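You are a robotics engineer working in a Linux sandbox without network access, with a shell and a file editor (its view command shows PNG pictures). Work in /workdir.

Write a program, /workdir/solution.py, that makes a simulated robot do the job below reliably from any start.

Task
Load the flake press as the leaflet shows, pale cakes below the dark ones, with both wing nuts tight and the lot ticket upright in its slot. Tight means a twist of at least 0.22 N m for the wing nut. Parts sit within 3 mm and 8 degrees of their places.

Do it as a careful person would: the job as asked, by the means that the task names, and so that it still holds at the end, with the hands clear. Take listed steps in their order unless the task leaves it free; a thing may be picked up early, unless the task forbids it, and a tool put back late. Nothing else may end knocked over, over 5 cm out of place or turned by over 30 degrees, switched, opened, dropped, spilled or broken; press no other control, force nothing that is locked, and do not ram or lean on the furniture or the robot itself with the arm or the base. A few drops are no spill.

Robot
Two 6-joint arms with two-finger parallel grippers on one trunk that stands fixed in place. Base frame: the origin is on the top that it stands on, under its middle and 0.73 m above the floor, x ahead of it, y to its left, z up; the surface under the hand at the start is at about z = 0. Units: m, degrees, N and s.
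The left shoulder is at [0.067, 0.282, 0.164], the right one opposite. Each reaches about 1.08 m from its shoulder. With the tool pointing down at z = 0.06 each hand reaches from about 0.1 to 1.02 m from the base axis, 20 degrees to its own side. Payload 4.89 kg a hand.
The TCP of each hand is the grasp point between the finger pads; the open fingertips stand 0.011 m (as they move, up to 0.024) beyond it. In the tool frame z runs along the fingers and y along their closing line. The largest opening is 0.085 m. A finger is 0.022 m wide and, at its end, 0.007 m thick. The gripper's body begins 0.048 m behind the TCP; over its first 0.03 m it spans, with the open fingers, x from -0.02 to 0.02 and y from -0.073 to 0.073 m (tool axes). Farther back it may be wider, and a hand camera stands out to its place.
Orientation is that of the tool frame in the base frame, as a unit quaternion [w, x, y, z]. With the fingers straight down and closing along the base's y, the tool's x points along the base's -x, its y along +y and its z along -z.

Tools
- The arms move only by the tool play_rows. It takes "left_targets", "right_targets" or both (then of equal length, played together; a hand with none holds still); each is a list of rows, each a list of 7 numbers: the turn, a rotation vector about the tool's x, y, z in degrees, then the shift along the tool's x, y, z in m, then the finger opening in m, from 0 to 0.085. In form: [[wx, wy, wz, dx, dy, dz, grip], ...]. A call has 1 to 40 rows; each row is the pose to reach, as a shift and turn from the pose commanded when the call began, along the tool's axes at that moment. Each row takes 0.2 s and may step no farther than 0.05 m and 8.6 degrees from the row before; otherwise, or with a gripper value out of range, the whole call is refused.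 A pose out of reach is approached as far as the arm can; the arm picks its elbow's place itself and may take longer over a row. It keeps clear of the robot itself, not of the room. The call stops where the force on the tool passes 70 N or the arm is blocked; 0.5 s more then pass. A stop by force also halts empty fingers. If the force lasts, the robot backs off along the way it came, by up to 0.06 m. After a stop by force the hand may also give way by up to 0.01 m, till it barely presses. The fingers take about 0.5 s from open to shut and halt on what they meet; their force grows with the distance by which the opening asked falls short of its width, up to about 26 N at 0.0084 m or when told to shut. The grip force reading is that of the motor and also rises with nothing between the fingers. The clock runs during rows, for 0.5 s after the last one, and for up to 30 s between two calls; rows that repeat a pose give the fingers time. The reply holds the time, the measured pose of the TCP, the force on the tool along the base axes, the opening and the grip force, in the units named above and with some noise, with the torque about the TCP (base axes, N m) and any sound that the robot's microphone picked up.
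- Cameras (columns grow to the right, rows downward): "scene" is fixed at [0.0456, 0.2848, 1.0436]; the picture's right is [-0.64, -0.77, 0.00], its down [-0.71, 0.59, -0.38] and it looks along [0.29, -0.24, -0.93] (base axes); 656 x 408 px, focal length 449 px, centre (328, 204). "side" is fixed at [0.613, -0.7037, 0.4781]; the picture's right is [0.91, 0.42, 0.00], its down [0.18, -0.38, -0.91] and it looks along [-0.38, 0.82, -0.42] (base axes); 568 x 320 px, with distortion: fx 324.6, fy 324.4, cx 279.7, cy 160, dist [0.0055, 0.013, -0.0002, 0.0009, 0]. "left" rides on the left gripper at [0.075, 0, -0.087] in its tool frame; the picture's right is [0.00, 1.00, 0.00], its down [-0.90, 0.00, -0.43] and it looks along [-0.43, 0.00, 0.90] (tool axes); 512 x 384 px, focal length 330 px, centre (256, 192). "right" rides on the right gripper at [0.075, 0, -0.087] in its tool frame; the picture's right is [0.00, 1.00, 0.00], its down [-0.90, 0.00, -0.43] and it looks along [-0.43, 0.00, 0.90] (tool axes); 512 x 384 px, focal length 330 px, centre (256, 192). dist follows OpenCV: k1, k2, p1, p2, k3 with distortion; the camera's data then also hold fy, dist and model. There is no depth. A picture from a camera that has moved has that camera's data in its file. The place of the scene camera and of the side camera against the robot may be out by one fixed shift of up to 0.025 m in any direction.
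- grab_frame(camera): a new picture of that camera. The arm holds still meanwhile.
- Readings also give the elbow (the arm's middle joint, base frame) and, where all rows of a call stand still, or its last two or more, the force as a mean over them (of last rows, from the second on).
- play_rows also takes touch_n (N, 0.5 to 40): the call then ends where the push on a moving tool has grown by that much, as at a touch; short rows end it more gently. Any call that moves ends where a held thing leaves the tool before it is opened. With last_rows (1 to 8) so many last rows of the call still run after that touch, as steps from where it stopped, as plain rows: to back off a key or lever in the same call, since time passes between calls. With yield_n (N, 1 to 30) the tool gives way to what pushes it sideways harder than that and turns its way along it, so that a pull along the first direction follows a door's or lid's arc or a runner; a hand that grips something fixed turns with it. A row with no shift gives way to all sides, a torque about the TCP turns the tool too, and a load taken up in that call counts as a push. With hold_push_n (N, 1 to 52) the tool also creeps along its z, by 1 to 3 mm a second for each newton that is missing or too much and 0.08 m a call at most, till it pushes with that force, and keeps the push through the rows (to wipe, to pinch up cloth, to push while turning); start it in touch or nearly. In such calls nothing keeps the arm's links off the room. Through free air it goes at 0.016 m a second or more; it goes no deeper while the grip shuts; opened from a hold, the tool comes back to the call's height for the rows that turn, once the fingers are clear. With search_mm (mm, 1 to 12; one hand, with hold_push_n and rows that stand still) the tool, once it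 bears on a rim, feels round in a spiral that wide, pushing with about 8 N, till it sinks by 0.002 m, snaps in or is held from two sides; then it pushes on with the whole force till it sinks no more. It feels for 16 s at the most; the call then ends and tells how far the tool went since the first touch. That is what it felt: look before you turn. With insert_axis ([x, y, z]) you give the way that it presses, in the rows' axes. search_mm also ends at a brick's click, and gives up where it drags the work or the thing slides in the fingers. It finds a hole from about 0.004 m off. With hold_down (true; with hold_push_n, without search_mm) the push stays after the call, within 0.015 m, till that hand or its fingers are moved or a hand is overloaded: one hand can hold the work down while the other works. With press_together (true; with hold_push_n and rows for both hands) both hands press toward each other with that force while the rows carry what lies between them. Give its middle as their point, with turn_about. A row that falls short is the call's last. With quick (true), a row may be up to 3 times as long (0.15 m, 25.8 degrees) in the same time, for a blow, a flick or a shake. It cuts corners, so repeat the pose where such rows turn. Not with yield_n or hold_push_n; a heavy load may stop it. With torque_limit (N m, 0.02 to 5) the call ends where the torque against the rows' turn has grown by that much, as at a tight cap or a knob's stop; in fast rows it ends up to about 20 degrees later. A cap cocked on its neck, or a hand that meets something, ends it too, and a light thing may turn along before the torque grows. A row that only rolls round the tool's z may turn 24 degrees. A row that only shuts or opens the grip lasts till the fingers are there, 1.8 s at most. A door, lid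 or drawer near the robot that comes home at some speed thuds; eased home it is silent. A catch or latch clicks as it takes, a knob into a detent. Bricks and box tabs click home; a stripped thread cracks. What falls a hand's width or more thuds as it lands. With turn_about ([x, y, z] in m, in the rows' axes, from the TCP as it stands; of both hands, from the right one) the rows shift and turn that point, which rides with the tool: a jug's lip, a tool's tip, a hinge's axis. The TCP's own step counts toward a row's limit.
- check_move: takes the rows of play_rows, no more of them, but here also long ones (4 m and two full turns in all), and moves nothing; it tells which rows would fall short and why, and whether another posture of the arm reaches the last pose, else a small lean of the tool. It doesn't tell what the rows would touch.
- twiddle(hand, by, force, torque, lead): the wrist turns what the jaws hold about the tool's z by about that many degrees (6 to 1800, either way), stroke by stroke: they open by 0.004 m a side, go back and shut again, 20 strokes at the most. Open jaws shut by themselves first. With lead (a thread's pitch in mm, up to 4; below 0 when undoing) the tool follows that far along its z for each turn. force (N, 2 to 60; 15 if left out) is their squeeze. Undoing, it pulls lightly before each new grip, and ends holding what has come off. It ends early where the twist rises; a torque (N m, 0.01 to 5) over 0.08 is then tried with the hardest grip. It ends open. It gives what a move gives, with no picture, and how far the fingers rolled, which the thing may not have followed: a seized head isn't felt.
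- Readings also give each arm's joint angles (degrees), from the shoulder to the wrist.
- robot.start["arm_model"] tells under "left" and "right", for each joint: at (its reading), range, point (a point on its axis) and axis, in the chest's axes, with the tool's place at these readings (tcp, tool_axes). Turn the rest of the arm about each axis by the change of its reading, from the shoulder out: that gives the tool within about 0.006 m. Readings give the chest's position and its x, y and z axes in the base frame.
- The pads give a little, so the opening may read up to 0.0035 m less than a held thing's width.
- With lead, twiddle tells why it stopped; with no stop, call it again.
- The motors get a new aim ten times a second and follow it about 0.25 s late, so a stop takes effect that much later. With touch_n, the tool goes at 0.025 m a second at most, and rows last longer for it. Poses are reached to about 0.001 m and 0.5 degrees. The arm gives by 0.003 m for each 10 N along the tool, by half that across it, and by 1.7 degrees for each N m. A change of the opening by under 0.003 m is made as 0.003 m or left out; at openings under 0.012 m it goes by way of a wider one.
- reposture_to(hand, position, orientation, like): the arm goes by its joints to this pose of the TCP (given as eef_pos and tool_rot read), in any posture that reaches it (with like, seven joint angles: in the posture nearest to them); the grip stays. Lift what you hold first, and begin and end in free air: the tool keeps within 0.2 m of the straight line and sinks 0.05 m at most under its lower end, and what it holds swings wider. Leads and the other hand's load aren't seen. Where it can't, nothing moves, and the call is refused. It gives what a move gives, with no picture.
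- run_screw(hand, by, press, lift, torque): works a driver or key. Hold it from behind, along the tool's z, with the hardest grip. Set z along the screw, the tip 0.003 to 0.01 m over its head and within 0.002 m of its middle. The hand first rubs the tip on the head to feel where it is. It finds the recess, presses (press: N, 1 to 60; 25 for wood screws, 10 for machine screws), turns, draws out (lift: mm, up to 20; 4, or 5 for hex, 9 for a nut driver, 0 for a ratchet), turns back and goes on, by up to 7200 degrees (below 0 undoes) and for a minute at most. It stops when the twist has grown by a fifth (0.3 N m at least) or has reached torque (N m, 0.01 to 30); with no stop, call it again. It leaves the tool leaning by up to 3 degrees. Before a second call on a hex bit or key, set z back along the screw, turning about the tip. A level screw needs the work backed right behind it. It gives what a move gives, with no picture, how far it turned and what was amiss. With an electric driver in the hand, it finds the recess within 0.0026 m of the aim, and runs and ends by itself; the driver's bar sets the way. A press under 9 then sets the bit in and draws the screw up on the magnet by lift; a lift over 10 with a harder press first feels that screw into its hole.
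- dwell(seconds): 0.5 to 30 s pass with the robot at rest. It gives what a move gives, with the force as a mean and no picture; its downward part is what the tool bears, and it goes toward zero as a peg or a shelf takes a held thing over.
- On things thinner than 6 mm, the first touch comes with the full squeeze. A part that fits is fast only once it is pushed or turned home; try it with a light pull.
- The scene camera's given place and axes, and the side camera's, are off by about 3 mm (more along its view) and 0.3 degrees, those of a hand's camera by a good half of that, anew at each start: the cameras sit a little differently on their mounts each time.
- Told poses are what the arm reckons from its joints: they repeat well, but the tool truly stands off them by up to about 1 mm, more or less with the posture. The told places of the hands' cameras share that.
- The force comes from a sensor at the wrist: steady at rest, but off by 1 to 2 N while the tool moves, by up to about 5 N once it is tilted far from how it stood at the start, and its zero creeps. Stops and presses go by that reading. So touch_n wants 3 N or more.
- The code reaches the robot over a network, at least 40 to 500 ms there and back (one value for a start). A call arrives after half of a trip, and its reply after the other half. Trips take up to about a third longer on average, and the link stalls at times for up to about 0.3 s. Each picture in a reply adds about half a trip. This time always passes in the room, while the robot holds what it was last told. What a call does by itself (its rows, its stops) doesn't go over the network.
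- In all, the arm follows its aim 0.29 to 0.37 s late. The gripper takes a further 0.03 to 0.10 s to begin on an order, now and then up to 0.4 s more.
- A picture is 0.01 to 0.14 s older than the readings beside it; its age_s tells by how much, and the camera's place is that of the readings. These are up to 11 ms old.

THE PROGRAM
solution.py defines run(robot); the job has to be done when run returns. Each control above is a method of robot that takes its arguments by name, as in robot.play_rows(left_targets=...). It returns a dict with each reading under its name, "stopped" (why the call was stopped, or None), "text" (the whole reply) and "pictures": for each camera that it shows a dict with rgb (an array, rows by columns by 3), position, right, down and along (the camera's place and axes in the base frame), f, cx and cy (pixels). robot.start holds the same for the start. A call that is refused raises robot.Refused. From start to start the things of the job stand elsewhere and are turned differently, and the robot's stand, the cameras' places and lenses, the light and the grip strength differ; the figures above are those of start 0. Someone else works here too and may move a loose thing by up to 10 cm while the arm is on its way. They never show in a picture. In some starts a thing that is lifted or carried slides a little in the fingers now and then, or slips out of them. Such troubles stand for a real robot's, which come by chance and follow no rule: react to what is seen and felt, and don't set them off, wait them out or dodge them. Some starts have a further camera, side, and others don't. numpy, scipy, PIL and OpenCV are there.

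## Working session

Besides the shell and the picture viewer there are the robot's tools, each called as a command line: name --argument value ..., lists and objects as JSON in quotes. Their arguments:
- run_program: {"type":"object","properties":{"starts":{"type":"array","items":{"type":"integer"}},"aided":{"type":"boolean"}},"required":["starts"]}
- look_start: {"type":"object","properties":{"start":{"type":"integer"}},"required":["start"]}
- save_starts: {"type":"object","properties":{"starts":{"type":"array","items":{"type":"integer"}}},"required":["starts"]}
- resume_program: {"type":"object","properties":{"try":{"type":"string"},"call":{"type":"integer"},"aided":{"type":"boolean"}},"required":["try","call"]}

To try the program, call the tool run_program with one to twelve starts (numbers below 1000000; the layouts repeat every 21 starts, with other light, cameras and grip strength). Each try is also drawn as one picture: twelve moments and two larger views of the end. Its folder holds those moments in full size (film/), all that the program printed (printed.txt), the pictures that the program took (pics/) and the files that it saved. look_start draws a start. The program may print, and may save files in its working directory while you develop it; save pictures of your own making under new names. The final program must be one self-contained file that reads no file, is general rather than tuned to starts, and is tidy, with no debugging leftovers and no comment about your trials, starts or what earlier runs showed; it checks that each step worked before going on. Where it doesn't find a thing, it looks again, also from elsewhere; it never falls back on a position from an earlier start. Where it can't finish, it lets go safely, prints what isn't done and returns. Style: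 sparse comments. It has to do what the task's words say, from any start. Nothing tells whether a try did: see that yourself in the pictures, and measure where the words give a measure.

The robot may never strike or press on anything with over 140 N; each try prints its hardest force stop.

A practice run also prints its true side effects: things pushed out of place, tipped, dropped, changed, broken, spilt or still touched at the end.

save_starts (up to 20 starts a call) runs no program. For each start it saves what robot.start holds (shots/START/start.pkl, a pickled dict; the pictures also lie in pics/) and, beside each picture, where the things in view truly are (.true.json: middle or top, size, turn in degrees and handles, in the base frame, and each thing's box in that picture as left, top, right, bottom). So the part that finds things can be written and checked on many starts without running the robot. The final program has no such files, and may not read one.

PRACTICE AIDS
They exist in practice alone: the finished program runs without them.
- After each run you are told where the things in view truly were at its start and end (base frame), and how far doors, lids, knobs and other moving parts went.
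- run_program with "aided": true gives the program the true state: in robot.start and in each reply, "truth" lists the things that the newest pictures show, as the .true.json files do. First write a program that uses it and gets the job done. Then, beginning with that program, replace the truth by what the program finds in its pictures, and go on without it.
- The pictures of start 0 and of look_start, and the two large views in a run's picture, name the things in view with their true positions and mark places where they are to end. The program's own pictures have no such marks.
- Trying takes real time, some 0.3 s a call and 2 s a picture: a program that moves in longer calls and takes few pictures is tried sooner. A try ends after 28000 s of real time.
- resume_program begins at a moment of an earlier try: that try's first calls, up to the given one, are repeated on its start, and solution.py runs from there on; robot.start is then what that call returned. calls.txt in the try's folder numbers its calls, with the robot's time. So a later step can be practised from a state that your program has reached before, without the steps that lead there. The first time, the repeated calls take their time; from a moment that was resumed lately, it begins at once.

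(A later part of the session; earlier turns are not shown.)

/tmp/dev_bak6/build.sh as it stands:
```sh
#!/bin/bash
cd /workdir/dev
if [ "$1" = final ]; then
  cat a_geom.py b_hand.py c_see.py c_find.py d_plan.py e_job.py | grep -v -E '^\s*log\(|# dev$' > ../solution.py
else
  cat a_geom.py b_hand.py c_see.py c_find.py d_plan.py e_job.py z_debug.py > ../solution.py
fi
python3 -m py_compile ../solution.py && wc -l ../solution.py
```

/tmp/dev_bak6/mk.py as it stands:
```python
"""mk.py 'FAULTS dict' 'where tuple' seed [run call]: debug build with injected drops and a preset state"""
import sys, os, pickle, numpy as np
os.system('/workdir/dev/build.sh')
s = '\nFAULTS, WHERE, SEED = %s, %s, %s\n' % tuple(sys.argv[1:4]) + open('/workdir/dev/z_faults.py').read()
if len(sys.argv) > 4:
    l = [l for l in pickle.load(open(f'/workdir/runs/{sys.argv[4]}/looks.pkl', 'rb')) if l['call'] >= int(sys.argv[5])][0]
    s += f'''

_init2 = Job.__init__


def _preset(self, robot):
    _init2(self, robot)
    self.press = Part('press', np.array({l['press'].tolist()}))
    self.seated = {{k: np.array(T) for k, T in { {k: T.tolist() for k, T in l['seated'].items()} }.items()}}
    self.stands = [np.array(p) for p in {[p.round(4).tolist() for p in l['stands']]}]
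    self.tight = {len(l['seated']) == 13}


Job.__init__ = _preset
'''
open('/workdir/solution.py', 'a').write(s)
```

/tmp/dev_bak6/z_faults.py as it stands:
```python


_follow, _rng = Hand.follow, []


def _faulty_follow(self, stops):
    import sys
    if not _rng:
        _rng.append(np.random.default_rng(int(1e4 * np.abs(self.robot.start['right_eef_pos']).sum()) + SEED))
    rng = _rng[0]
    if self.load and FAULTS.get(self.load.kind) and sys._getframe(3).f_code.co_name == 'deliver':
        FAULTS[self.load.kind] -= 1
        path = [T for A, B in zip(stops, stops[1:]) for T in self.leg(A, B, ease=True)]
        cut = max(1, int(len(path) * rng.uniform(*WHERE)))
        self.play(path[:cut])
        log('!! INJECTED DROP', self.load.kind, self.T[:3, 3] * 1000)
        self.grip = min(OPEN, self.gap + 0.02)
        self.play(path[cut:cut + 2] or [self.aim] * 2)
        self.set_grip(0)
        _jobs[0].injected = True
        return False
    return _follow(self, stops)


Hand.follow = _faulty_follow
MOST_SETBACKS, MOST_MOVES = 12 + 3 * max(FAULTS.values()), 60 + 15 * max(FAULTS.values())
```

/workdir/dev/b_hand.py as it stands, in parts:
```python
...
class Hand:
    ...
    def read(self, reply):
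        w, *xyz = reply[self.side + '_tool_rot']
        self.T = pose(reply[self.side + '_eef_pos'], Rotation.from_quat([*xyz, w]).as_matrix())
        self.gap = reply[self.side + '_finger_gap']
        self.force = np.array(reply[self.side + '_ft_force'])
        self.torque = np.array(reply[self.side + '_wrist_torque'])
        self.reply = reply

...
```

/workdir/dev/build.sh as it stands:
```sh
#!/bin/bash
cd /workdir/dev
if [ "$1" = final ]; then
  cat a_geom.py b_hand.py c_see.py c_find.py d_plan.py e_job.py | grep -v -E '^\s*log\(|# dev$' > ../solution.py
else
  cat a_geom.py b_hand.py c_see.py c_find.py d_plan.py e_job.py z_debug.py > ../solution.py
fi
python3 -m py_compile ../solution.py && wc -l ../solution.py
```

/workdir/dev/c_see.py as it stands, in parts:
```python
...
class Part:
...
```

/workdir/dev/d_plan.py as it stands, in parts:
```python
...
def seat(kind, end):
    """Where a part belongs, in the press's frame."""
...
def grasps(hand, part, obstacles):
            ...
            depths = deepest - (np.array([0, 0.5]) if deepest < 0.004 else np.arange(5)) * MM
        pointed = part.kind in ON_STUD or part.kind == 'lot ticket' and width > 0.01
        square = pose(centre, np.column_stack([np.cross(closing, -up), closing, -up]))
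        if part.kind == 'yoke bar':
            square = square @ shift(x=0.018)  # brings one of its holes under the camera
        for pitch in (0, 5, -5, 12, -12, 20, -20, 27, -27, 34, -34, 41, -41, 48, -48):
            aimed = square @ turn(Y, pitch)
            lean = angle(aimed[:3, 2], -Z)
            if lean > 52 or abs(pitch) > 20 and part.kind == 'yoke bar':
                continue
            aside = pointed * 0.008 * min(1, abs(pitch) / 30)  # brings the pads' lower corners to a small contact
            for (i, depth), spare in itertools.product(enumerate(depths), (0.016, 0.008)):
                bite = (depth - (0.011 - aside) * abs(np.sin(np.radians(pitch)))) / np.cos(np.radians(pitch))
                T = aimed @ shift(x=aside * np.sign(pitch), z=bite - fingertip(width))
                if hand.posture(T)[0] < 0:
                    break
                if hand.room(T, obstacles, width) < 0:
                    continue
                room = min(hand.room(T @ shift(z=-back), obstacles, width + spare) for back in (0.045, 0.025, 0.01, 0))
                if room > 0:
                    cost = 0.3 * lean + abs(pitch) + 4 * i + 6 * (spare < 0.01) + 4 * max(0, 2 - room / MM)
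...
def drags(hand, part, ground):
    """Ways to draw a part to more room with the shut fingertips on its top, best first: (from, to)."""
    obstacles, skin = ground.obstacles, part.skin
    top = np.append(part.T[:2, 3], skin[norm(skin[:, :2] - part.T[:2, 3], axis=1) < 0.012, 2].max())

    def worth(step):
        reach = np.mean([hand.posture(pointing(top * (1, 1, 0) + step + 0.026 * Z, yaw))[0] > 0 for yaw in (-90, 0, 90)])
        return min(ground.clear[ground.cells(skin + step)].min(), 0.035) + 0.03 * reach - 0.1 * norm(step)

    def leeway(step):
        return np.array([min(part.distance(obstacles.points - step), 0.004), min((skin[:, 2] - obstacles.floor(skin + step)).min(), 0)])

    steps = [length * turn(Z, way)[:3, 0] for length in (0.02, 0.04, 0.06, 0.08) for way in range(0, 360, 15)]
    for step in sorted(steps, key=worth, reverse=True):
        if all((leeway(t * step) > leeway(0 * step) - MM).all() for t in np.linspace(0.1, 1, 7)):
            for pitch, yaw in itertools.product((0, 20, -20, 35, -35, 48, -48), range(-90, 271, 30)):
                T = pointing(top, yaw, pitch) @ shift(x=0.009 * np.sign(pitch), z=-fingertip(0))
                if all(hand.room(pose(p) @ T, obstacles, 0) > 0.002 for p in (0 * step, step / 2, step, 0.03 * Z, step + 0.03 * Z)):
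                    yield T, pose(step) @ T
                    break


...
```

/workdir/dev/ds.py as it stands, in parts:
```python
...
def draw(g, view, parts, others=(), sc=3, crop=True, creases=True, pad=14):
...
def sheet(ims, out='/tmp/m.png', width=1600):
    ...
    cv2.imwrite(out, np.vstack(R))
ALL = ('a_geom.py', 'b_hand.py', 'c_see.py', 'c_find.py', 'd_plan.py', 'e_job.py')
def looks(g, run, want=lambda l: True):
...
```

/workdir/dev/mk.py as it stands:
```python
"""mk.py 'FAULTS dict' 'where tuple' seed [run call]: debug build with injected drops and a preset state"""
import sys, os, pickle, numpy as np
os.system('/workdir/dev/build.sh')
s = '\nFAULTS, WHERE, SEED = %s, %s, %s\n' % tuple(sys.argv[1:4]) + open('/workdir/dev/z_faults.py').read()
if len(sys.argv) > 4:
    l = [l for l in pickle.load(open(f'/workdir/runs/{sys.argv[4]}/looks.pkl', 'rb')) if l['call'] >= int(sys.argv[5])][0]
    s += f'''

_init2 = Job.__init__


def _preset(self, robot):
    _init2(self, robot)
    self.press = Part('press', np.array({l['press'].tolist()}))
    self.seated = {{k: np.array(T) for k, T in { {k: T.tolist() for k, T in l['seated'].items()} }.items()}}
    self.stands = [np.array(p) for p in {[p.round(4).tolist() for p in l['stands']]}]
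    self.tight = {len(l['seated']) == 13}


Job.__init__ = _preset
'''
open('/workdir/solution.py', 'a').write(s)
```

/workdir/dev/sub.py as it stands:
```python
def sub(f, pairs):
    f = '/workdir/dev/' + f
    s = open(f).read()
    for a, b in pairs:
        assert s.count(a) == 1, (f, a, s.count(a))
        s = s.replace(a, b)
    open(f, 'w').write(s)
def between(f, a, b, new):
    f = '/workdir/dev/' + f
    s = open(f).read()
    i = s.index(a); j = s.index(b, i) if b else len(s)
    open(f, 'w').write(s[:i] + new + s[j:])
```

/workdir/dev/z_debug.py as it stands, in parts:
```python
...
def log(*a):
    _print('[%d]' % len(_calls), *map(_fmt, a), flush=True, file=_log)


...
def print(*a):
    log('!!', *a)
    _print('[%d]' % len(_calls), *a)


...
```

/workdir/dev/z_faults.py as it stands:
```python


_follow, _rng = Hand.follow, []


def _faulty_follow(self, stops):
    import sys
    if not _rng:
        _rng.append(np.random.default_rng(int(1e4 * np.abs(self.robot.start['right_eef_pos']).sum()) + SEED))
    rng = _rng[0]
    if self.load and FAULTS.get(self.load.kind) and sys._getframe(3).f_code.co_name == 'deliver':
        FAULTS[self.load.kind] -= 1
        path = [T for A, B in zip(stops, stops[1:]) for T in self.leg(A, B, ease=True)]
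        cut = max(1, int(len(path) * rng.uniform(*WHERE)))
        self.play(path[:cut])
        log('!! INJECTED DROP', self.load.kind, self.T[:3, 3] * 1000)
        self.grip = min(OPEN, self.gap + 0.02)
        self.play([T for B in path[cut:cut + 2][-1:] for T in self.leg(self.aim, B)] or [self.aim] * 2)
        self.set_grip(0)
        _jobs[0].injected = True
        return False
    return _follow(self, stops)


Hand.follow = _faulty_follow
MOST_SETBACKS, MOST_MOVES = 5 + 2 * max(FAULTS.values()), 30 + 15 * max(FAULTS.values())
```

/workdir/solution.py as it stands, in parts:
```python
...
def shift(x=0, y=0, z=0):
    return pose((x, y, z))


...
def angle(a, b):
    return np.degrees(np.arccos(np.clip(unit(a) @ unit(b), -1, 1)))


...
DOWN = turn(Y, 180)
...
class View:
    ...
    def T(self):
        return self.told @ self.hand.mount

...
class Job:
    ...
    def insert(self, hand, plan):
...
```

```bash
cd /workdir/dev && python3 - <<'E'
import sys; sys.path.insert(0,'/workdir/dev')
from sub import *
sub('d_plan.py', [
("""            if lean > 52 or abs(pitch) > 20 and part.kind == 'yoke bar':
                continue
""", """            if lean > 52 or abs(pitch) > 20 and part.kind == 'yoke bar':
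                continue
            if part.kind == 'wing nut' and angle(aimed[:3, 2], part.T[:3, 2]) < 40:
                continue  # the pads would end short of the wing tips
"""),
])
sub('mk.py', [("""    self.tight = {len""", """    self.nut_holds = {{end: seat(kind, end) @ shift(z=0.019) @ DOWN for kind, end in self.seated if kind == 'wing nut'}}
    self.tight = {len""")])
E
python3 mk.py "{'none':0}" "(0.3,1.0)" 1 029_start216 467; cat >> ../solution.py <<'E'

Job.tighten_both = lambda self: 1 / 0
E
```

```text
1697 ../solution.py
```

resume_program --try "029_start216" --call 467

```text
start 216: the program ran to its end; ended at 1196 s after 252 calls; force stops 0; side effects: none; picture: runs/031_start216/film.png
truly, at the start (base frame, m): press bed middle [0.338, -0.063, 0.065], turned -90.0 degrees; pale leaf cake middle [0.218, 0.241, 0.019], turned 0.0 degrees; dark leaf cake middle [0.315, 0.25, 0.019], turned -95.0 degrees; parting plate middle [0.312, -0.235, 0.023], turned -90.0 degrees; follower block middle [0.441, 0.24, 0.022], turned 103.0 degrees; die spring middle [0.282, 0.069, 0.024], turned 80.0 degrees; pale leaf cake middle [0.234, 0.146, 0.019], turned 110.0 degrees; dark leaf cake middle [0.328, 0.176, 0.019], turned -57.0 degrees; parting plate middle [0.312, -0.32, 0.023], turned -90.0 degrees; follower block middle [0.422, 0.117, 0.025], turned -144.0 degrees; die spring middle [0.334, 0.093, 0.024], turned 26.0 degrees; yoke bar middle [0.4, -0.3, 0.017], turned -90.0 degrees; lot ticket middle [0.315, -0.385, 0.036], turned 180.0 degrees; wing nut middle [0.203, -0.385, 0.022], turned 66.0 degrees; wing nut middle [0.171, -0.313, 0.007], turned -87.0 degrees; filter flannel middle [0.425, -0.553, 0.02], its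 own corners [[0.413, -0.558, 0.001], [0.348, -0.64, 0.01], [0.378, -0.641, 0.041], [0.547, -0.491, 0.001]], 26% lying open
truly, at the end (base frame, m): press bed middle [0.338, -0.063, 0.065], turned -90.0 degrees; follower block middle [0.339, -0.099, 0.069], turned 0.0 degrees; die spring middle [0.34, -0.152, 0.108], turned 76.0 degrees; follower block middle [0.339, -0.026, 0.069], turned -180.0 degrees; die spring middle [0.339, 0.027, 0.108], turned 22.0 degrees; yoke bar middle [0.339, -0.064, 0.089], turned 90.0 degrees; lot ticket middle [0.315, -0.385, 0.036], turned 180.0 degrees; wing nut middle [0.338, 0.026, 0.132], turned 12.0 degrees; wing nut middle [0.144, -0.329, 0.009], turned -80.0 degrees; filter flannel middle [0.425, -0.553, 0.02], its own corners [[0.413, -0.558, 0.001], [0.348, -0.64, 0.01], [0.378, -0.641, 0.041], [0.547, -0.491, 0.001]], 26% lying open; muslin middle [0.313, 0.39, 0.022], its own corners [[0.32, 0.426, 0.001], [0.413, 0.422, 0.02], [0.249, 0.39, 0.042], [0.179, 0.406, 0.005]], 20% lying open; fittings board middle [0.315, -0.3, 0.012], turned -90.0 degrees
[252] Not done: 1 x wing nut not in place, 1 x lot ticket not in place, wing nuts not tight
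```

```bash
cd /workdir; /tmp/lg 031_start216 20 300 150 | grep -v -E 'survey|press|==|pre-grasp|hold|File|\^|~' | head -50
```

```text
[34]   inspect 3 <[172.2, -311.7, 7.4] yaw -87.6 tilt 122.8> 0.7488
[34]   drag right <[177.9, -308.4, 45.7] yaw -150.0 tilt 145.0> <[167.9, -325.7, 45.7] yaw -150.0 tilt 145.0>
[39]   dragged <[168.3, -325.5, 45.5] yaw -149.9 tilt 145.2> [4.4, 2.4, 5.3]
[49]   inspect 3 <[161.6, -329.0, 7.4] yaw -88.1 tilt 122.9> 0.724
[49]   drag right <[167.3, -325.7, 45.6] yaw -150.0 tilt 145.0> <[167.3, -305.7, 45.6] yaw -150.0 tilt 145.0>
[54]   dragged <[167.3, -305.9, 43.1] yaw -150.1 tilt 144.7> [3.5, 0.3, 1.2]
[64]   inspect 3 <[157.0, -325.9, 7.3] yaw -88.5 tilt 122.8> 0.7431
[64]   drag right <[160.3, -320.2, 45.6] yaw -120.0 tilt 145.0> <[165.5, -339.5, 45.6] yaw -120.0 tilt 145.0>
[69]   dragged <[165.6, -339.7, 41.8] yaw -119.8 tilt 145.0> [2.9, 0.6, 2.1]
[79]   inspect 3 <[150.7, -326.7, 7.3] yaw -85.4 tilt 122.8> 0.7318
[79]   drag right <[154.0, -321.1, 45.6] yaw -120.0 tilt 145.0> <[168.1, -306.9, 45.6] yaw -120.0 tilt 145.0>
[84]   dragged <[168.1, -306.7, 43.3] yaw -120.0 tilt 145.1> [1.9, -0.7, 2.0]
[94]   inspect 3 <[150.3, -327.3, 7.3] yaw -85.3 tilt 123.1> 0.7367
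[94]   drag right <[153.6, -321.6, 45.6] yaw -120.0 tilt 145.0> <[167.7, -307.5, 45.6] yaw -120.0 tilt 145.0>
[99]   dragged <[167.2, -307.8, 43.6] yaw -120.1 tilt 144.9> [2.6, -0.4, 2.2]
[109]   inspect 3 <[150.1, -327.3, 7.4] yaw -84.8 tilt 123.2> 0.7502
[109]   drag right <[153.3, -321.6, 45.6] yaw -120.0 tilt 145.0> <[167.5, -307.5, 45.6] yaw -120.0 tilt 145.0>
[114]   dragged <[167.8, -307.5, 43.7] yaw -119.9 tilt 145.2> [2.3, -0.8, 2.3]
[124]   inspect 3 <[149.8, -327.7, 7.3] yaw -84.9 tilt 123.0> 0.7491
[124]   drag right <[153.1, -322.0, 45.6] yaw -120.0 tilt 145.0> <[167.2, -307.9, 45.6] yaw -120.0 tilt 145.0>
[129]   dragged <[167.1, -308.1, 43.8] yaw -120.0 tilt 145.1> [2.2, -0.3, 1.8]
[139]   inspect 3 <[149.3, -328.2, 7.5] yaw -84.4 tilt 122.6> 0.7406
[139]   drag right <[152.6, -322.5, 45.8] yaw -120.0 tilt 145.0> <[166.8, -308.4, 45.8] yaw -120.0 tilt 145.0>
[144]   dragged <[166.6, -308.0, 43.9] yaw -119.9 tilt 145.1> [2.6, -0.5, 1.7]
[154]   inspect 3 <[149.0, -328.4, 7.3] yaw -84.0 tilt 123.0> 0.7374
[154]   drag right <[152.3, -322.8, 45.6] yaw -120.0 tilt 145.0> <[166.4, -308.6, 45.6] yaw -120.0 tilt 145.0>
[159]   dragged <[166.3, -308.8, 43.4] yaw -120.2 tilt 144.8> [2.4, -0.4, 1.7]
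[169]   inspect 3 <[148.7, -328.7, 7.3] yaw -83.8 tilt 123.2> 0.749
[169]   drag right <[151.9, -323.0, 45.6] yaw -120.0 tilt 145.0> <[166.1, -308.9, 45.6] yaw -120.0 tilt 145.0>
[174]   dragged <[166.5, -309.4, 43.7] yaw -119.6 tilt 145.1> [2.3, -0.4, 2.2]
[184]   inspect 3 <[153.4, -327.0, 9.1] yaw -79.4 tilt 88.9> 0.6908
[184]   drag right <[156.6, -321.4, 43.1] yaw -120.0 tilt 145.0> <[170.8, -307.2, 43.1] yaw -120.0 tilt 145.0>
[189]   dragged <[170.8, -307.3, 42.2] yaw -120.4 tilt 144.9> [2.4, -0.1, 1.8]
[199]   inspect 3 <[147.5, -328.4, 7.4] yaw -86.7 tilt 123.0> 0.7462
[199]   drag right <[150.8, -322.7, 45.7] yaw -120.0 tilt 145.0> <[164.9, -308.6, 45.7] yaw -120.0 tilt 145.0>
[204]   dragged <[164.9, -308.4, 42.6] yaw -120.0 tilt 145.1> [2.6, -0.5, 1.8]
[214]   inspect 3 <[143.2, -329.0, 7.3] yaw -85.7 tilt 123.2> 0.7185
[214]   drag right <[146.5, -323.3, 45.6] yaw -120.0 tilt 145.0> <[165.8, -318.1, 45.6] yaw -120.0 tilt 145.0>
[219]   dragged <[166.1, -318.4, 43.1] yaw -120.1 tilt 145.0> [2.4, 0.1, 2.1]
[229]   inspect 3 <[141.6, -329.1, 7.4] yaw -85.5 tilt 123.1> 0.7358
[229]   drag right <[144.9, -323.5, 45.6] yaw -120.0 tilt 145.0> <[164.2, -318.3, 45.6] yaw -120.0 tilt 145.0>
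[234]   dragged <[164.1, -317.7, 43.5] yaw -120.1 tilt 144.9> [1.9, -0.2, 2.0]
[244]   inspect 3 <[146.4, -327.5, 9.0] yaw -82.5 tilt 89.9> 0.682
[244]   drag right <[149.7, -321.8, 42.9] yaw -120.0 tilt 145.0> <[169.0, -316.7, 42.9] yaw -120.0 tilt 145.0>
[249]   dragged <[168.7, -316.9, 42.0] yaw -120.0 tilt 145.1> [2.5, -0.8, 1.9]
[252] !! Not done: 1 x wing nut not in place, 1 x lot ticket not in place, wing nuts not tight
```

```bash
cd /workdir/dev && python3 - <<'E'
import sys; sys.path.insert(0,'/workdir/dev')
from sub import *
sub('d_plan.py', [
("""            if part.kind == 'wing nut' and angle(aimed[:3, 2], part.T[:3, 2]) < 40:
                continue  # the pads would end short of the wing tips
""", ""),
("""            aside = pointed * 0.008 * min(1, abs(pitch) / 30)  # brings the pads' lower corners to a small contact
""", """            from_behind = part.kind == 'wing nut' and angle(aimed[:3, 2], part.T[:3, 2]) < 45
            aside = pointed * (0.01 if from_behind else 0.008) * min(1, abs(pitch) / 30)  # the pads' lower corners grip
"""),
("(0, 20, -20, 35, -35, 48, -48), range(-90, 271, 30)", "(0, 12, -12, 24, -24), range(-90, 271, 30)"),
])
E
python3 mk.py "{'none':0}" "(0.3,1.0)" 1 029_start216 467; cat >> ../solution.py <<'E'

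Job.run_down = lambda *a: 1 / 0
E
```

```text
1696 ../solution.py
```

resume_program --try "029_start216" --call 467

```text
start 216: the program ran to its end; ended at 943 s after 94 calls; force stops 0; side effects: wj nut1 is still touched; picture: runs/032_start216/film.png
truly, at the start (base frame, m): press bed middle [0.338, -0.063, 0.065], turned -90.0 degrees; pale leaf cake middle [0.218, 0.241, 0.019], turned 0.0 degrees; dark leaf cake middle [0.315, 0.25, 0.019], turned -95.0 degrees; parting plate middle [0.312, -0.235, 0.023], turned -90.0 degrees; follower block middle [0.441, 0.24, 0.022], turned 103.0 degrees; die spring middle [0.282, 0.069, 0.024], turned 80.0 degrees; pale leaf cake middle [0.234, 0.146, 0.019], turned 110.0 degrees; dark leaf cake middle [0.328, 0.176, 0.019], turned -57.0 degrees; parting plate middle [0.312, -0.32, 0.023], turned -90.0 degrees; follower block middle [0.422, 0.117, 0.025], turned -144.0 degrees; die spring middle [0.334, 0.093, 0.024], turned 26.0 degrees; yoke bar middle [0.4, -0.3, 0.017], turned -90.0 degrees; lot ticket middle [0.315, -0.385, 0.036], turned 180.0 degrees; wing nut middle [0.203, -0.385, 0.022], turned 66.0 degrees; wing nut middle [0.171, -0.313, 0.007], turned -87.0 degrees; filter flannel middle [0.425, -0.553, 0.02], its own corners [[0.413, -0.558, 0.001], [0.348, -0.64, 0.01], [0.378, -0.641, 0.041], [0.547, -0.491, 0.001]], 26% lying open
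truly, at the end (base frame, m): press bed middle [0.338, -0.063, 0.065], turned -90.0 degrees; pale leaf cake middle [0.338, -0.027, 0.026], turned -89.0 degrees; dark leaf cake middle [0.339, -0.099, 0.047], turned -90.0 degrees; parting plate middle [0.339, -0.099, 0.036], turned 0.0 degrees; follower block middle [0.339, -0.099, 0.069], turned 0.0 degrees; die spring middle [0.34, -0.152, 0.108], turned 76.0 degrees; pale leaf cake middle [0.339, -0.098, 0.026], turned -89.0 degrees; dark leaf cake middle [0.338, -0.026, 0.047], turned -90.0 degrees; parting plate middle [0.339, -0.028, 0.036], turned 91.0 degrees; follower block middle [0.339, -0.026, 0.069], turned -180.0 degrees; die spring middle [0.339, 0.027, 0.108], turned 22.0 degrees; yoke bar middle [0.339, -0.064, 0.089], turned 90.0 degrees; lot ticket middle [0.315, -0.385, 0.036], turned 180.0 degrees; wing nut middle [0.338, 0.026, 0.132], turned 12.0 degrees; wing nut middle [0.339, -0.152, 0.139], turned 4.0 degrees; fittings board middle [0.315, -0.3, 0.012], turned -90.0 degrees
[94] Traceback (most recent call last):
  File "solution.py", line 1660, in run
    _run(_Recorder(robot))
    ~~~~^^^^^^^^^^^^^^^^^^
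  File "solution.py", line 1599, in run
    job.work()
    ~~~~~~~~^^
  File "solution.py", line 1578, in work
    surveyed = self.attempt(self.advance, step)
  File "solution.py", line 1565, in attempt
    action(*arguments)
    ~~~~~~^^^^^^^^^^^^
  File "solution.py", line 1548, in advance
    self.deliver(holder, step)
    ~~~~~~~~~~~~^^^^^^^^^^^^^^
  File "solution.py", line 1385, in deliver
    self.insert(hand, plan)
    ~~~~~~~~~~~^^^^^^^^^^^^
  File "solution.py", line 1445, in insert
    self.run_down(hand, plan.end)
    ~~~~~~~~~~~~~^^^^^^^^^^^^^^^^
  File "solution.py", line 1741, in <lambda>
    Job.run_down = lambda *a: 1 / 0
                              ~~^~~
ZeroDivisionError: division by zero
```

```bash
cd /workdir; /tmp/lg 032_start216 20 300 150 | grep -E 'inspect|grasp [0-9].*yaw|ground|gripped|!!|staging' | head -30
```

```text
[34]   inspect 3 <[172.3, -311.8, 7.4] yaw -87.6 tilt 122.9> 0.7388
[34]   grasp 261.8 <[172.4, -311.8, 25.2] yaw -177.9 tilt 139.0> 0.04003
[39]   ground [0.4, 0.2, 4.7] [3.4, 0.3, 0.1]
[41]   gripped 0.04 33 [-1.1, -0.3, -1.0]
[42]   staging 208.5 <[191.0, -120.0, 8.7] yaw -59.8 tilt 122.9> <[190.1, -120.5, 25.5] yaw -150.0 tilt 139.0>
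[58]   inspect 3 <[191.1, -119.7, 7.4] yaw -59.0 tilt 121.7> 0.7738
[58]   grasp 77.38 <[185.8, -122.9, 25.3] yaw -148.8 tilt 168.0> 0.04002
[63]   ground [0.2, 0.0, 3.8] [-1.1, -0.1, 0.6]
[65]   gripped 0.04 32.9 [0.5, 0.4, -0.8]
[66]   staging 61.64 <[254.0, -237.0, 24.8] yaw -119.7 tilt 41.7> <[267.8, -244.9, 33.2] yaw 150.0 tilt 112.0>
[82]   inspect 3 <[265.6, -241.1, 21.5] yaw -120.1 tilt 0.0> 0.7778
[82]   grasp 1.784 <[265.6, -241.1, 36.9] yaw -120.1 tilt 180.0> 0.018
[87]   gripped 0.0179 32.5 [0.2, 0.4, 0.4]
[94] !! Traceback (most recent call last):
```

```bash
cd /workdir/dev && python3 mk.py "{'follower block':1,'yoke bar':1,'die spring':1,'wing nut':1,'lot ticket':1}" "(0.3,1.0)" 1; cat > /tmp/sum.py <<'E'
import sys,glob
for a in sys.argv[1:]:
  for d in sorted(glob.glob('/workdir/runs/'+a)):
    print('##',d.split('/')[-1]); last=None
    for l in open(d+'/log.txt'):
        if '!!' in l or 'drag ' in l or 'STOP' in l and 'held thing' not in l or 'SOUND' in l:
            print('  ',l.strip()[:130])
E
```

```text
1696 ../solution.py
```

run_program --starts '[128,129,136,137]' --aided true

```text
start 128: the program ran to its end; ended at 2122 s after 1286 calls; force stops 0; side effects: none; picture: runs/033_start128/film.png
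truly, at the start (base frame, m): press bed middle [0.335, -0.021, 0.065], turned 32.0 degrees; pale leaf cake middle [0.233, 0.319, 0.019], turned 114.0 degrees; dark leaf cake middle [0.315, 0.3, 0.019], turned -95.0 degrees; parting plate middle [0.312, -0.185, 0.023], turned -90.0 degrees; follower block middle [0.397, 0.3, 0.025], turned -90.0 degrees; die spring middle [0.22, 0.122, 0.024], turned -151.0 degrees; pale leaf cake middle [0.222, 0.218, 0.019], turned -118.0 degrees; dark leaf cake middle [0.315, 0.215, 0.019], turned -85.0 degrees; parting plate middle [0.312, -0.27, 0.023], turned -90.0 degrees; follower block middle [0.428, 0.223, 0.025], turned 167.0 degrees; die spring middle [0.386, 0.133, 0.024], turned 3.0 degrees; yoke bar middle [0.4, -0.25, 0.017], turned -90.0 degrees; lot ticket middle [0.315, -0.335, 0.036], turned 180.0 degrees; wing nut middle [0.21, -0.205, 0.022], turned 175.0 degrees; wing nut middle [0.215, -0.249, 0.022], turned 53.0 degrees; flake press leaflet middle [0.61, -0.024, 0.133], turned -92.0 degrees
truly, at the end (base frame, m): press bed middle [0.336, -0.022, 0.065], turned 32.0 degrees; pale leaf cake middle [0.306, -0.041, 0.026], turned -148.0 degrees; dark leaf cake middle [0.367, -0.003, 0.047], turned -58.0 degrees; parting plate middle [0.306, -0.041, 0.036], turned -58.0 degrees; follower block middle [0.365, -0.003, 0.069], turned -58.0 degrees; die spring middle [0.26, -0.068, 0.108], turned -171.0 degrees; pale leaf cake middle [0.367, -0.002, 0.026], turned 122.0 degrees; dark leaf cake middle [0.305, -0.041, 0.047], turned -58.0 degrees; parting plate middle [0.366, -0.003, 0.036], turned -58.0 degrees; follower block middle [0.305, -0.041, 0.069], turned -148.0 degrees; die spring middle [0.411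, 0.026, 0.108], turned -62.0 degrees; yoke bar middle [0.335, -0.022, 0.089], turned -148.0 degrees; lot ticket middle [0.355, -0.054, 0.043], turned 32.0 degrees; wing nut middle [0.411, 0.025, 0.131], turned 7.0 degrees; wing nut middle [0.26, -0.069, 0.131], turned -82.0 degrees; filter flannel middle [0.425, -0.503, 0.02], its own corners [[0.413, -0.508, 0.001], [0.348, -0.59, 0.01], [0.378, -0.591, 0.041], [0.547, -0.441, 0.001]], 26% lying open
[132] Setback: the parting plate has slipped out of the fingers.
[184] Setback: the parting plate has slipped out of the fingers.
[304] Setback: the dark cake has been moved.
[408] Setback: the follower block has slipped out of the fingers.
[480] Setback: the follower block has slipped out of the fingers.
[610] Setback: the yoke bar has slipped out of the fingers.
[653] Setback: the die spring has slipped out of the fingers.
[811] Setback: the wing nut has slipped out of the fingers.
[1127] Setback: the lot ticket has slipped out of the fingers.
[1179] Setback: the lot ticket has slipped out of the fingers.
[1286] The press is loaded.

start 129: the program ran to its end; ended at 2180 s after 1085 calls; force stops 0; side effects: none; picture: runs/033_start129/film.png
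truly, at the start (base frame, m): press bed middle [0.275, -0.016, 0.065], turned 157.0 degrees; pale leaf cake middle [0.205, 0.318, 0.019], turned -15.0 degrees; dark leaf cake middle [0.315, 0.3, 0.019], turned -95.0 degrees; parting plate middle [0.312, -0.185, 0.023], turned -90.0 degrees; follower block middle [0.397, 0.3, 0.025], turned -90.0 degrees; die spring middle [0.326, 0.152, 0.024], turned 75.0 degrees; pale leaf cake middle [0.202, 0.164, 0.019], turned 135.0 degrees; dark leaf cake middle [0.315, 0.215, 0.019], turned -85.0 degrees; parting plate middle [0.312, -0.27, 0.023], turned -90.0 degrees; follower block middle [0.397, 0.215, 0.025], turned -90.0 degrees; die spring middle [0.217, 0.231, 0.024], turned 151.0 degrees; yoke bar middle [0.4, -0.25, 0.017], turned -90.0 degrees; lot ticket middle [0.315, -0.335, 0.036], turned 180.0 degrees; wing nut middle [0.233, -0.19, 0.022], turned 90.0 degrees; wing nut middle [0.237, -0.322, 0.022], turned -39.0 degrees; flake press leaflet middle [0.594, 0.049, 0.133], turned -85.0 degrees
truly, at the end (base frame, m): press bed middle [0.275, -0.016, 0.065], turned 157.0 degrees; pale leaf cake middle [0.242, -0.001, 0.026], turned -23.0 degrees; dark leaf cake middle [0.308, -0.031, 0.047], turned -113.0 degrees; parting plate middle [0.242, -0.003, 0.036], turned -113.0 degrees; follower block middle [0.242, -0.003, 0.069], turned 157.0 degrees; die spring middle [0.193, 0.019, 0.108], turned 43.0 degrees; pale leaf cake middle [0.309, -0.03, 0.026], turned -23.0 degrees; dark leaf cake middle [0.241, -0.002, 0.047], turned -113.0 degrees; parting plate middle [0.31, -0.031, 0.036], turned 122.0 degrees; follower block middle [0.309, -0.031, 0.069], turned -113.0 degrees; die spring middle [0.357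, -0.051, 0.108], turned 134.0 degrees; yoke bar middle [0.274, -0.017, 0.089], turned 157.0 degrees; lot ticket middle [0.315, -0.335, 0.036], turned 180.0 degrees; wing nut middle [0.233, -0.19, 0.022], turned 90.0 degrees; wing nut middle [0.383, -0.443, 0.007], turned -147.0 degrees; filter flannel middle [0.425, -0.503, 0.02], its own corners [[0.413, -0.508, 0.001], [0.348, -0.59, 0.01], [0.378, -0.591, 0.041], [0.548, -0.442, 0.001]], 26% lying open
[141] Setback: the parting plate has slipped out of the fingers.
[283] Setback: the follower block has slipped out of the fingers.
[396] Setback: the yoke bar has slipped out of the fingers.
[590] Setback: the die spring has slipped out of the fingers.
[728] Setback: the wing nut has slipped out of the fingers.
[775] Setback: the wing nut has been moved.
[836] Setback: the wing nut has been moved.
[897] Setback: the wing nut has been moved.
[958] Setback: the wing nut has been moved.
[1019] Setback: the wing nut has been moved.
[1080] Setback: the wing nut has been moved.
[1085] Not done: 2 x wing nut not in place, 1 x lot ticket not in place, wing nuts not tight

start 136: the program ran to its end; ended at 1772 s after 1046 calls; force stops 0; side effects: none; picture: runs/033_start136/film.png
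truly, at the start (base frame, m): press bed middle [0.288, -0.028, 0.065], turned 19.0 degrees; pale leaf cake middle [0.215, 0.316, 0.019], turned 152.0 degrees; dark leaf cake middle [0.306, 0.308, 0.019], turned -89.0 degrees; parting plate middle [0.308, -0.179, 0.023], turned -88.0 degrees; follower block middle [0.383, 0.342, 0.025], turned 74.0 degrees; die spring middle [0.328, 0.171, 0.024], turned 31.0 degrees; pale leaf cake middle [0.211, 0.155, 0.019], turned 50.0 degrees; dark leaf cake middle [0.314, 0.224, 0.019], turned -79.0 degrees; parting plate middle [0.311, -0.264, 0.023], turned -88.0 degrees; follower block middle [0.425, 0.25, 0.025], turned 161.0 degrees; die spring middle [0.413, 0.162, 0.024], turned -155.0 degrees; yoke bar middle [0.398, -0.241, 0.017], turned -88.0 degrees; lot ticket middle [0.317, -0.329, 0.036], turned -178.0 degrees; wing nut middle [0.238, -0.21, 0.022], turned -130.0 degrees; wing nut middle [0.234, -0.321, 0.022], turned -51.0 degrees; flake press leaflet middle [0.584, -0.083, 0.133], turned -88.0 degrees
truly, at the end (base frame, m): press bed middle [0.289, -0.031, 0.065], turned 20.0 degrees; pale leaf cake middle [0.254, -0.044, 0.026], turned -160.0 degrees; dark leaf cake middle [0.323, -0.019, 0.047], turned -70.0 degrees; parting plate middle [0.256, -0.044, 0.036], turned -70.0 degrees; follower block middle [0.322, -0.018, 0.069], turned 110.0 degrees; die spring middle [0.205, -0.062, 0.108], turned 2.0 degrees; pale leaf cake middle [0.322, -0.018, 0.026], turned -71.0 degrees; dark leaf cake middle [0.254, -0.044, 0.047], turned 20.0 degrees; parting plate middle [0.322, -0.019, 0.036], turned -160.0 degrees; follower block middle [0.255, -0.044, 0.069], turned -160.0 degrees; die spring middle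 [0.371, 0.0, 0.108], turned -112.0 degrees; yoke bar middle [0.288, -0.031, 0.089], turned -160.0 degrees; lot ticket middle [0.301, -0.067, 0.043], turned -159.0 degrees; wing nut middle [0.372, -0.001, 0.131], turned -12.0 degrees; wing nut middle [0.205, -0.062, 0.131], turned 105.0 degrees; filter flannel middle [0.425, -0.503, 0.02], its own corners [[0.413, -0.508, 0.001], [0.348, -0.59, 0.01], [0.378, -0.591, 0.041], [0.547, -0.441, 0.001]], 26% lying open
[243] Setback: the follower block has slipped out of the fingers.
[356] Setback: the yoke bar has slipped out of the fingers.
[445] Setback: the die spring has slipped out of the fingers.
[606] Setback: the wing nut has slipped out of the fingers.
[823] Setback: the press has moved.
[976] Setback: the lot ticket has slipped out of the fingers.
[1046] The press is loaded.

start 137: the program ran to its end; ended at 2067 s after 1023 calls; force stops 0; side effects: none; picture: runs/033_start137/film.png
truly, at the start (base frame, m): press bed middle [0.273, -0.006, 0.065], turned -160.0 degrees; pale leaf cake middle [0.202, 0.296, 0.019], turned -33.0 degrees; dark leaf cake middle [0.315, 0.3, 0.019], turned -95.0 degrees; parting plate middle [0.319, -0.183, 0.023], turned -93.0 degrees; follower block middle [0.397, 0.3, 0.025], turned -90.0 degrees; die spring middle [0.427, 0.127, 0.024], turned -127.0 degrees; pale leaf cake middle [0.203, 0.135, 0.019], turned -67.0 degrees; dark leaf cake middle [0.285, 0.21, 0.019], turned 88.0 degrees; parting plate middle [0.314, -0.268, 0.023], turned -93.0 degrees; follower block middle [0.393, 0.187, 0.025], turned -67.0 degrees; die spring middle [0.333, 0.153, 0.024], turned -31.0 degrees; yoke bar middle [0.403, -0.253, 0.017], turned -93.0 degrees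; lot ticket middle [0.314, -0.333, 0.036], turned 177.0 degrees; wing nut middle [0.24, -0.184, 0.022], turned 87.0 degrees; wing nut middle [0.229, -0.26, 0.022], turned 73.0 degrees; filter flannel middle [0.425, -0.503, 0.02], its own corners [[0.413, -0.508, 0.001], [0.348, -0.59, 0.01], [0.378, -0.591, 0.041], [0.548, -0.441, 0.001]], 26% lying open
truly, at the end (base frame, m): press bed middle [0.273, -0.006, 0.065], turned -160.0 degrees; pale leaf cake middle [0.238, -0.018, 0.026], turned 20.0 degrees; dark leaf cake middle [0.307, 0.005, 0.047], turned -70.0 degrees; parting plate middle [0.239, -0.018, 0.036], turned -70.0 degrees; follower block middle [0.307, 0.005, 0.069], turned -70.0 degrees; die spring middle [0.356, 0.024, 0.108], turned -154.0 degrees; pale leaf cake middle [0.306, 0.006, 0.026], turned -160.0 degrees; dark leaf cake middle [0.239, -0.019, 0.047], turned 110.0 degrees; parting plate middle [0.306, 0.006, 0.036], turned -160.0 degrees; follower block middle [0.239, -0.019, 0.069], turned -70.0 degrees; die spring middle [0.189, -0.037, 0.108], turned -60.0 degrees; yoke bar middle [0.273, -0.006, 0.089], turned -160.0 degrees; lot ticket middle [0.314, -0.333, 0.036], turned 177.0 degrees; wing nut middle [0.189, -0.036, 0.132], turned 19.0 degrees; wing nut middle [0.196, -0.06, 0.029], turned 177.0 degrees; filter flannel middle [0.425, -0.503, 0.02], its own corners [[0.413, -0.508, 0.001], [0.348, -0.59, 0.01], [0.378, -0.591, 0.041], [0.548, -0.441, 0.001]], 26% lying open
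[243] Setback: the follower block has slipped out of the fingers.
[356] Setback: the yoke bar has slipped out of the fingers.
[445] Setback: the die spring has slipped out of the fingers.
[581] Setback: the wing nut has slipped out of the fingers.
[689] Setback: no wing nut is in sight.
[728] Setback: the wing nut cannot be seen from close by.
[786] Setback: no hand can take the wing nut.
[844] Setback: no hand can take the wing nut.
[902] Setback: no hand can take the wing nut.
[960] Setback: no hand can take the wing nut.
[1018] Setback: no hand can take the wing nut.
[1023] Not done: 1 x wing nut not in place, 1 x lot ticket not in place, wing nuts not tight
```

```bash
cd /workdir; /tmp/lg 033_start129 760 840 150 | grep -v -E 'press |TRUE'; /tmp/lg 033_start137 728 790 150 | grep -v -E 'press |TRUE'; /tmp/lg 033_start136 735 826 210 | grep -v -E 'TRUE|=='
cat > /tmp/t33.py <<'E'
exec(open('/tmp/t20.py').read().split("if __name__")[0])
ims=[]
for run,a,b in (('033_start129',762,775),('033_start137',770,786)):
  for l,v in ds.looks(g,run,lambda l:a<=l['call']<=b and l['tag'] in('inspect','fetch')):
    ims.append(ds.draw(g,v,[Part(*l['part'])],sc=2,pad=65))
ds.sheet(ims)
E
python3 /tmp/t33.py
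```

```text
[772]   inspect 3 <[383.3, -443.9, 7.4] yaw 32.9 tilt 122.7> 0.5575
[772]   grasp 73.48 <[386.6, -449.0, 25.3] yaw -57.3 tilt 168.0> 0.04002
[775]   pre-grasp [-0.8, -0.6, 0.0] 0.318 0
[775] !! Setback: the wing nut has been moved.
[813] survey ((wing nut <[382.9, -444.7, 9.6] yaw 29.8 tilt 109.0> 0.8528) (wing nut <[232.5, -190.3, 21.5] yaw 90.1 tilt 0.0> 0.7685) (lot ticket <[3
[813] == wing nut None
[833]   inspect 3 <[383.4, -443.7, 7.6] yaw 33.0 tilt 122.8> 0.5425
[833]   grasp 73.56 <[386.6, -448.9, 25.3] yaw -57.7 tilt 168.0> 0.04007
[836]   pre-grasp [0.4, -0.1, 0.0] 0.4628 0
[836] !! Setback: the wing nut has been moved.
[728] !! Setback: the wing nut cannot be seen from close by.
[766] survey ((wing nut <[195.7, -59.3, 30.0] yaw 177.1 tilt 2.5> 0.526) (lot ticket <[314.2, -331.7, 36.0] yaw -3.1 tilt 0.0> 0.9314))
[766] == wing nut None
[786]   inspect 3 <[195.5, -58.8, 26.5] yaw 177.5 tilt 2.1> 0.6563
[786] == wing nut None
[786] !! Setback: no hand can take the wing nut.
[735]   STOP stopped in row 2 (right hand): it sank and bears again, or is held from two sides; the commanded pose is now the measured one
[735]   search (the right tool went since the first touch: [-0.0013, -0.0007, -0.0027])
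[737]   again 0.2431 [-0.4, -0.8, 0.4]
[740]   thread 303.4 0.1529 0.1529
[783]   run down 1980 <[374.5, -0.7, 149.8] yaw -176.9 tilt 179.4> [-0.2, -0.1, -0.0]
[790]   press check 0.386
[818]   tighten 1 202 (0 0.01 0.01 0 0.02 0.01 0.01 0 0.02 0.03 0.01 0.03 0 -0.01 0 0.01 -0.01 0.01 0.02 0 -0.01 -0.01 0.01 0.06 0.07) 0.0179
[823]   press check 0.1908
[823] !! Setback: the press has moved.
```

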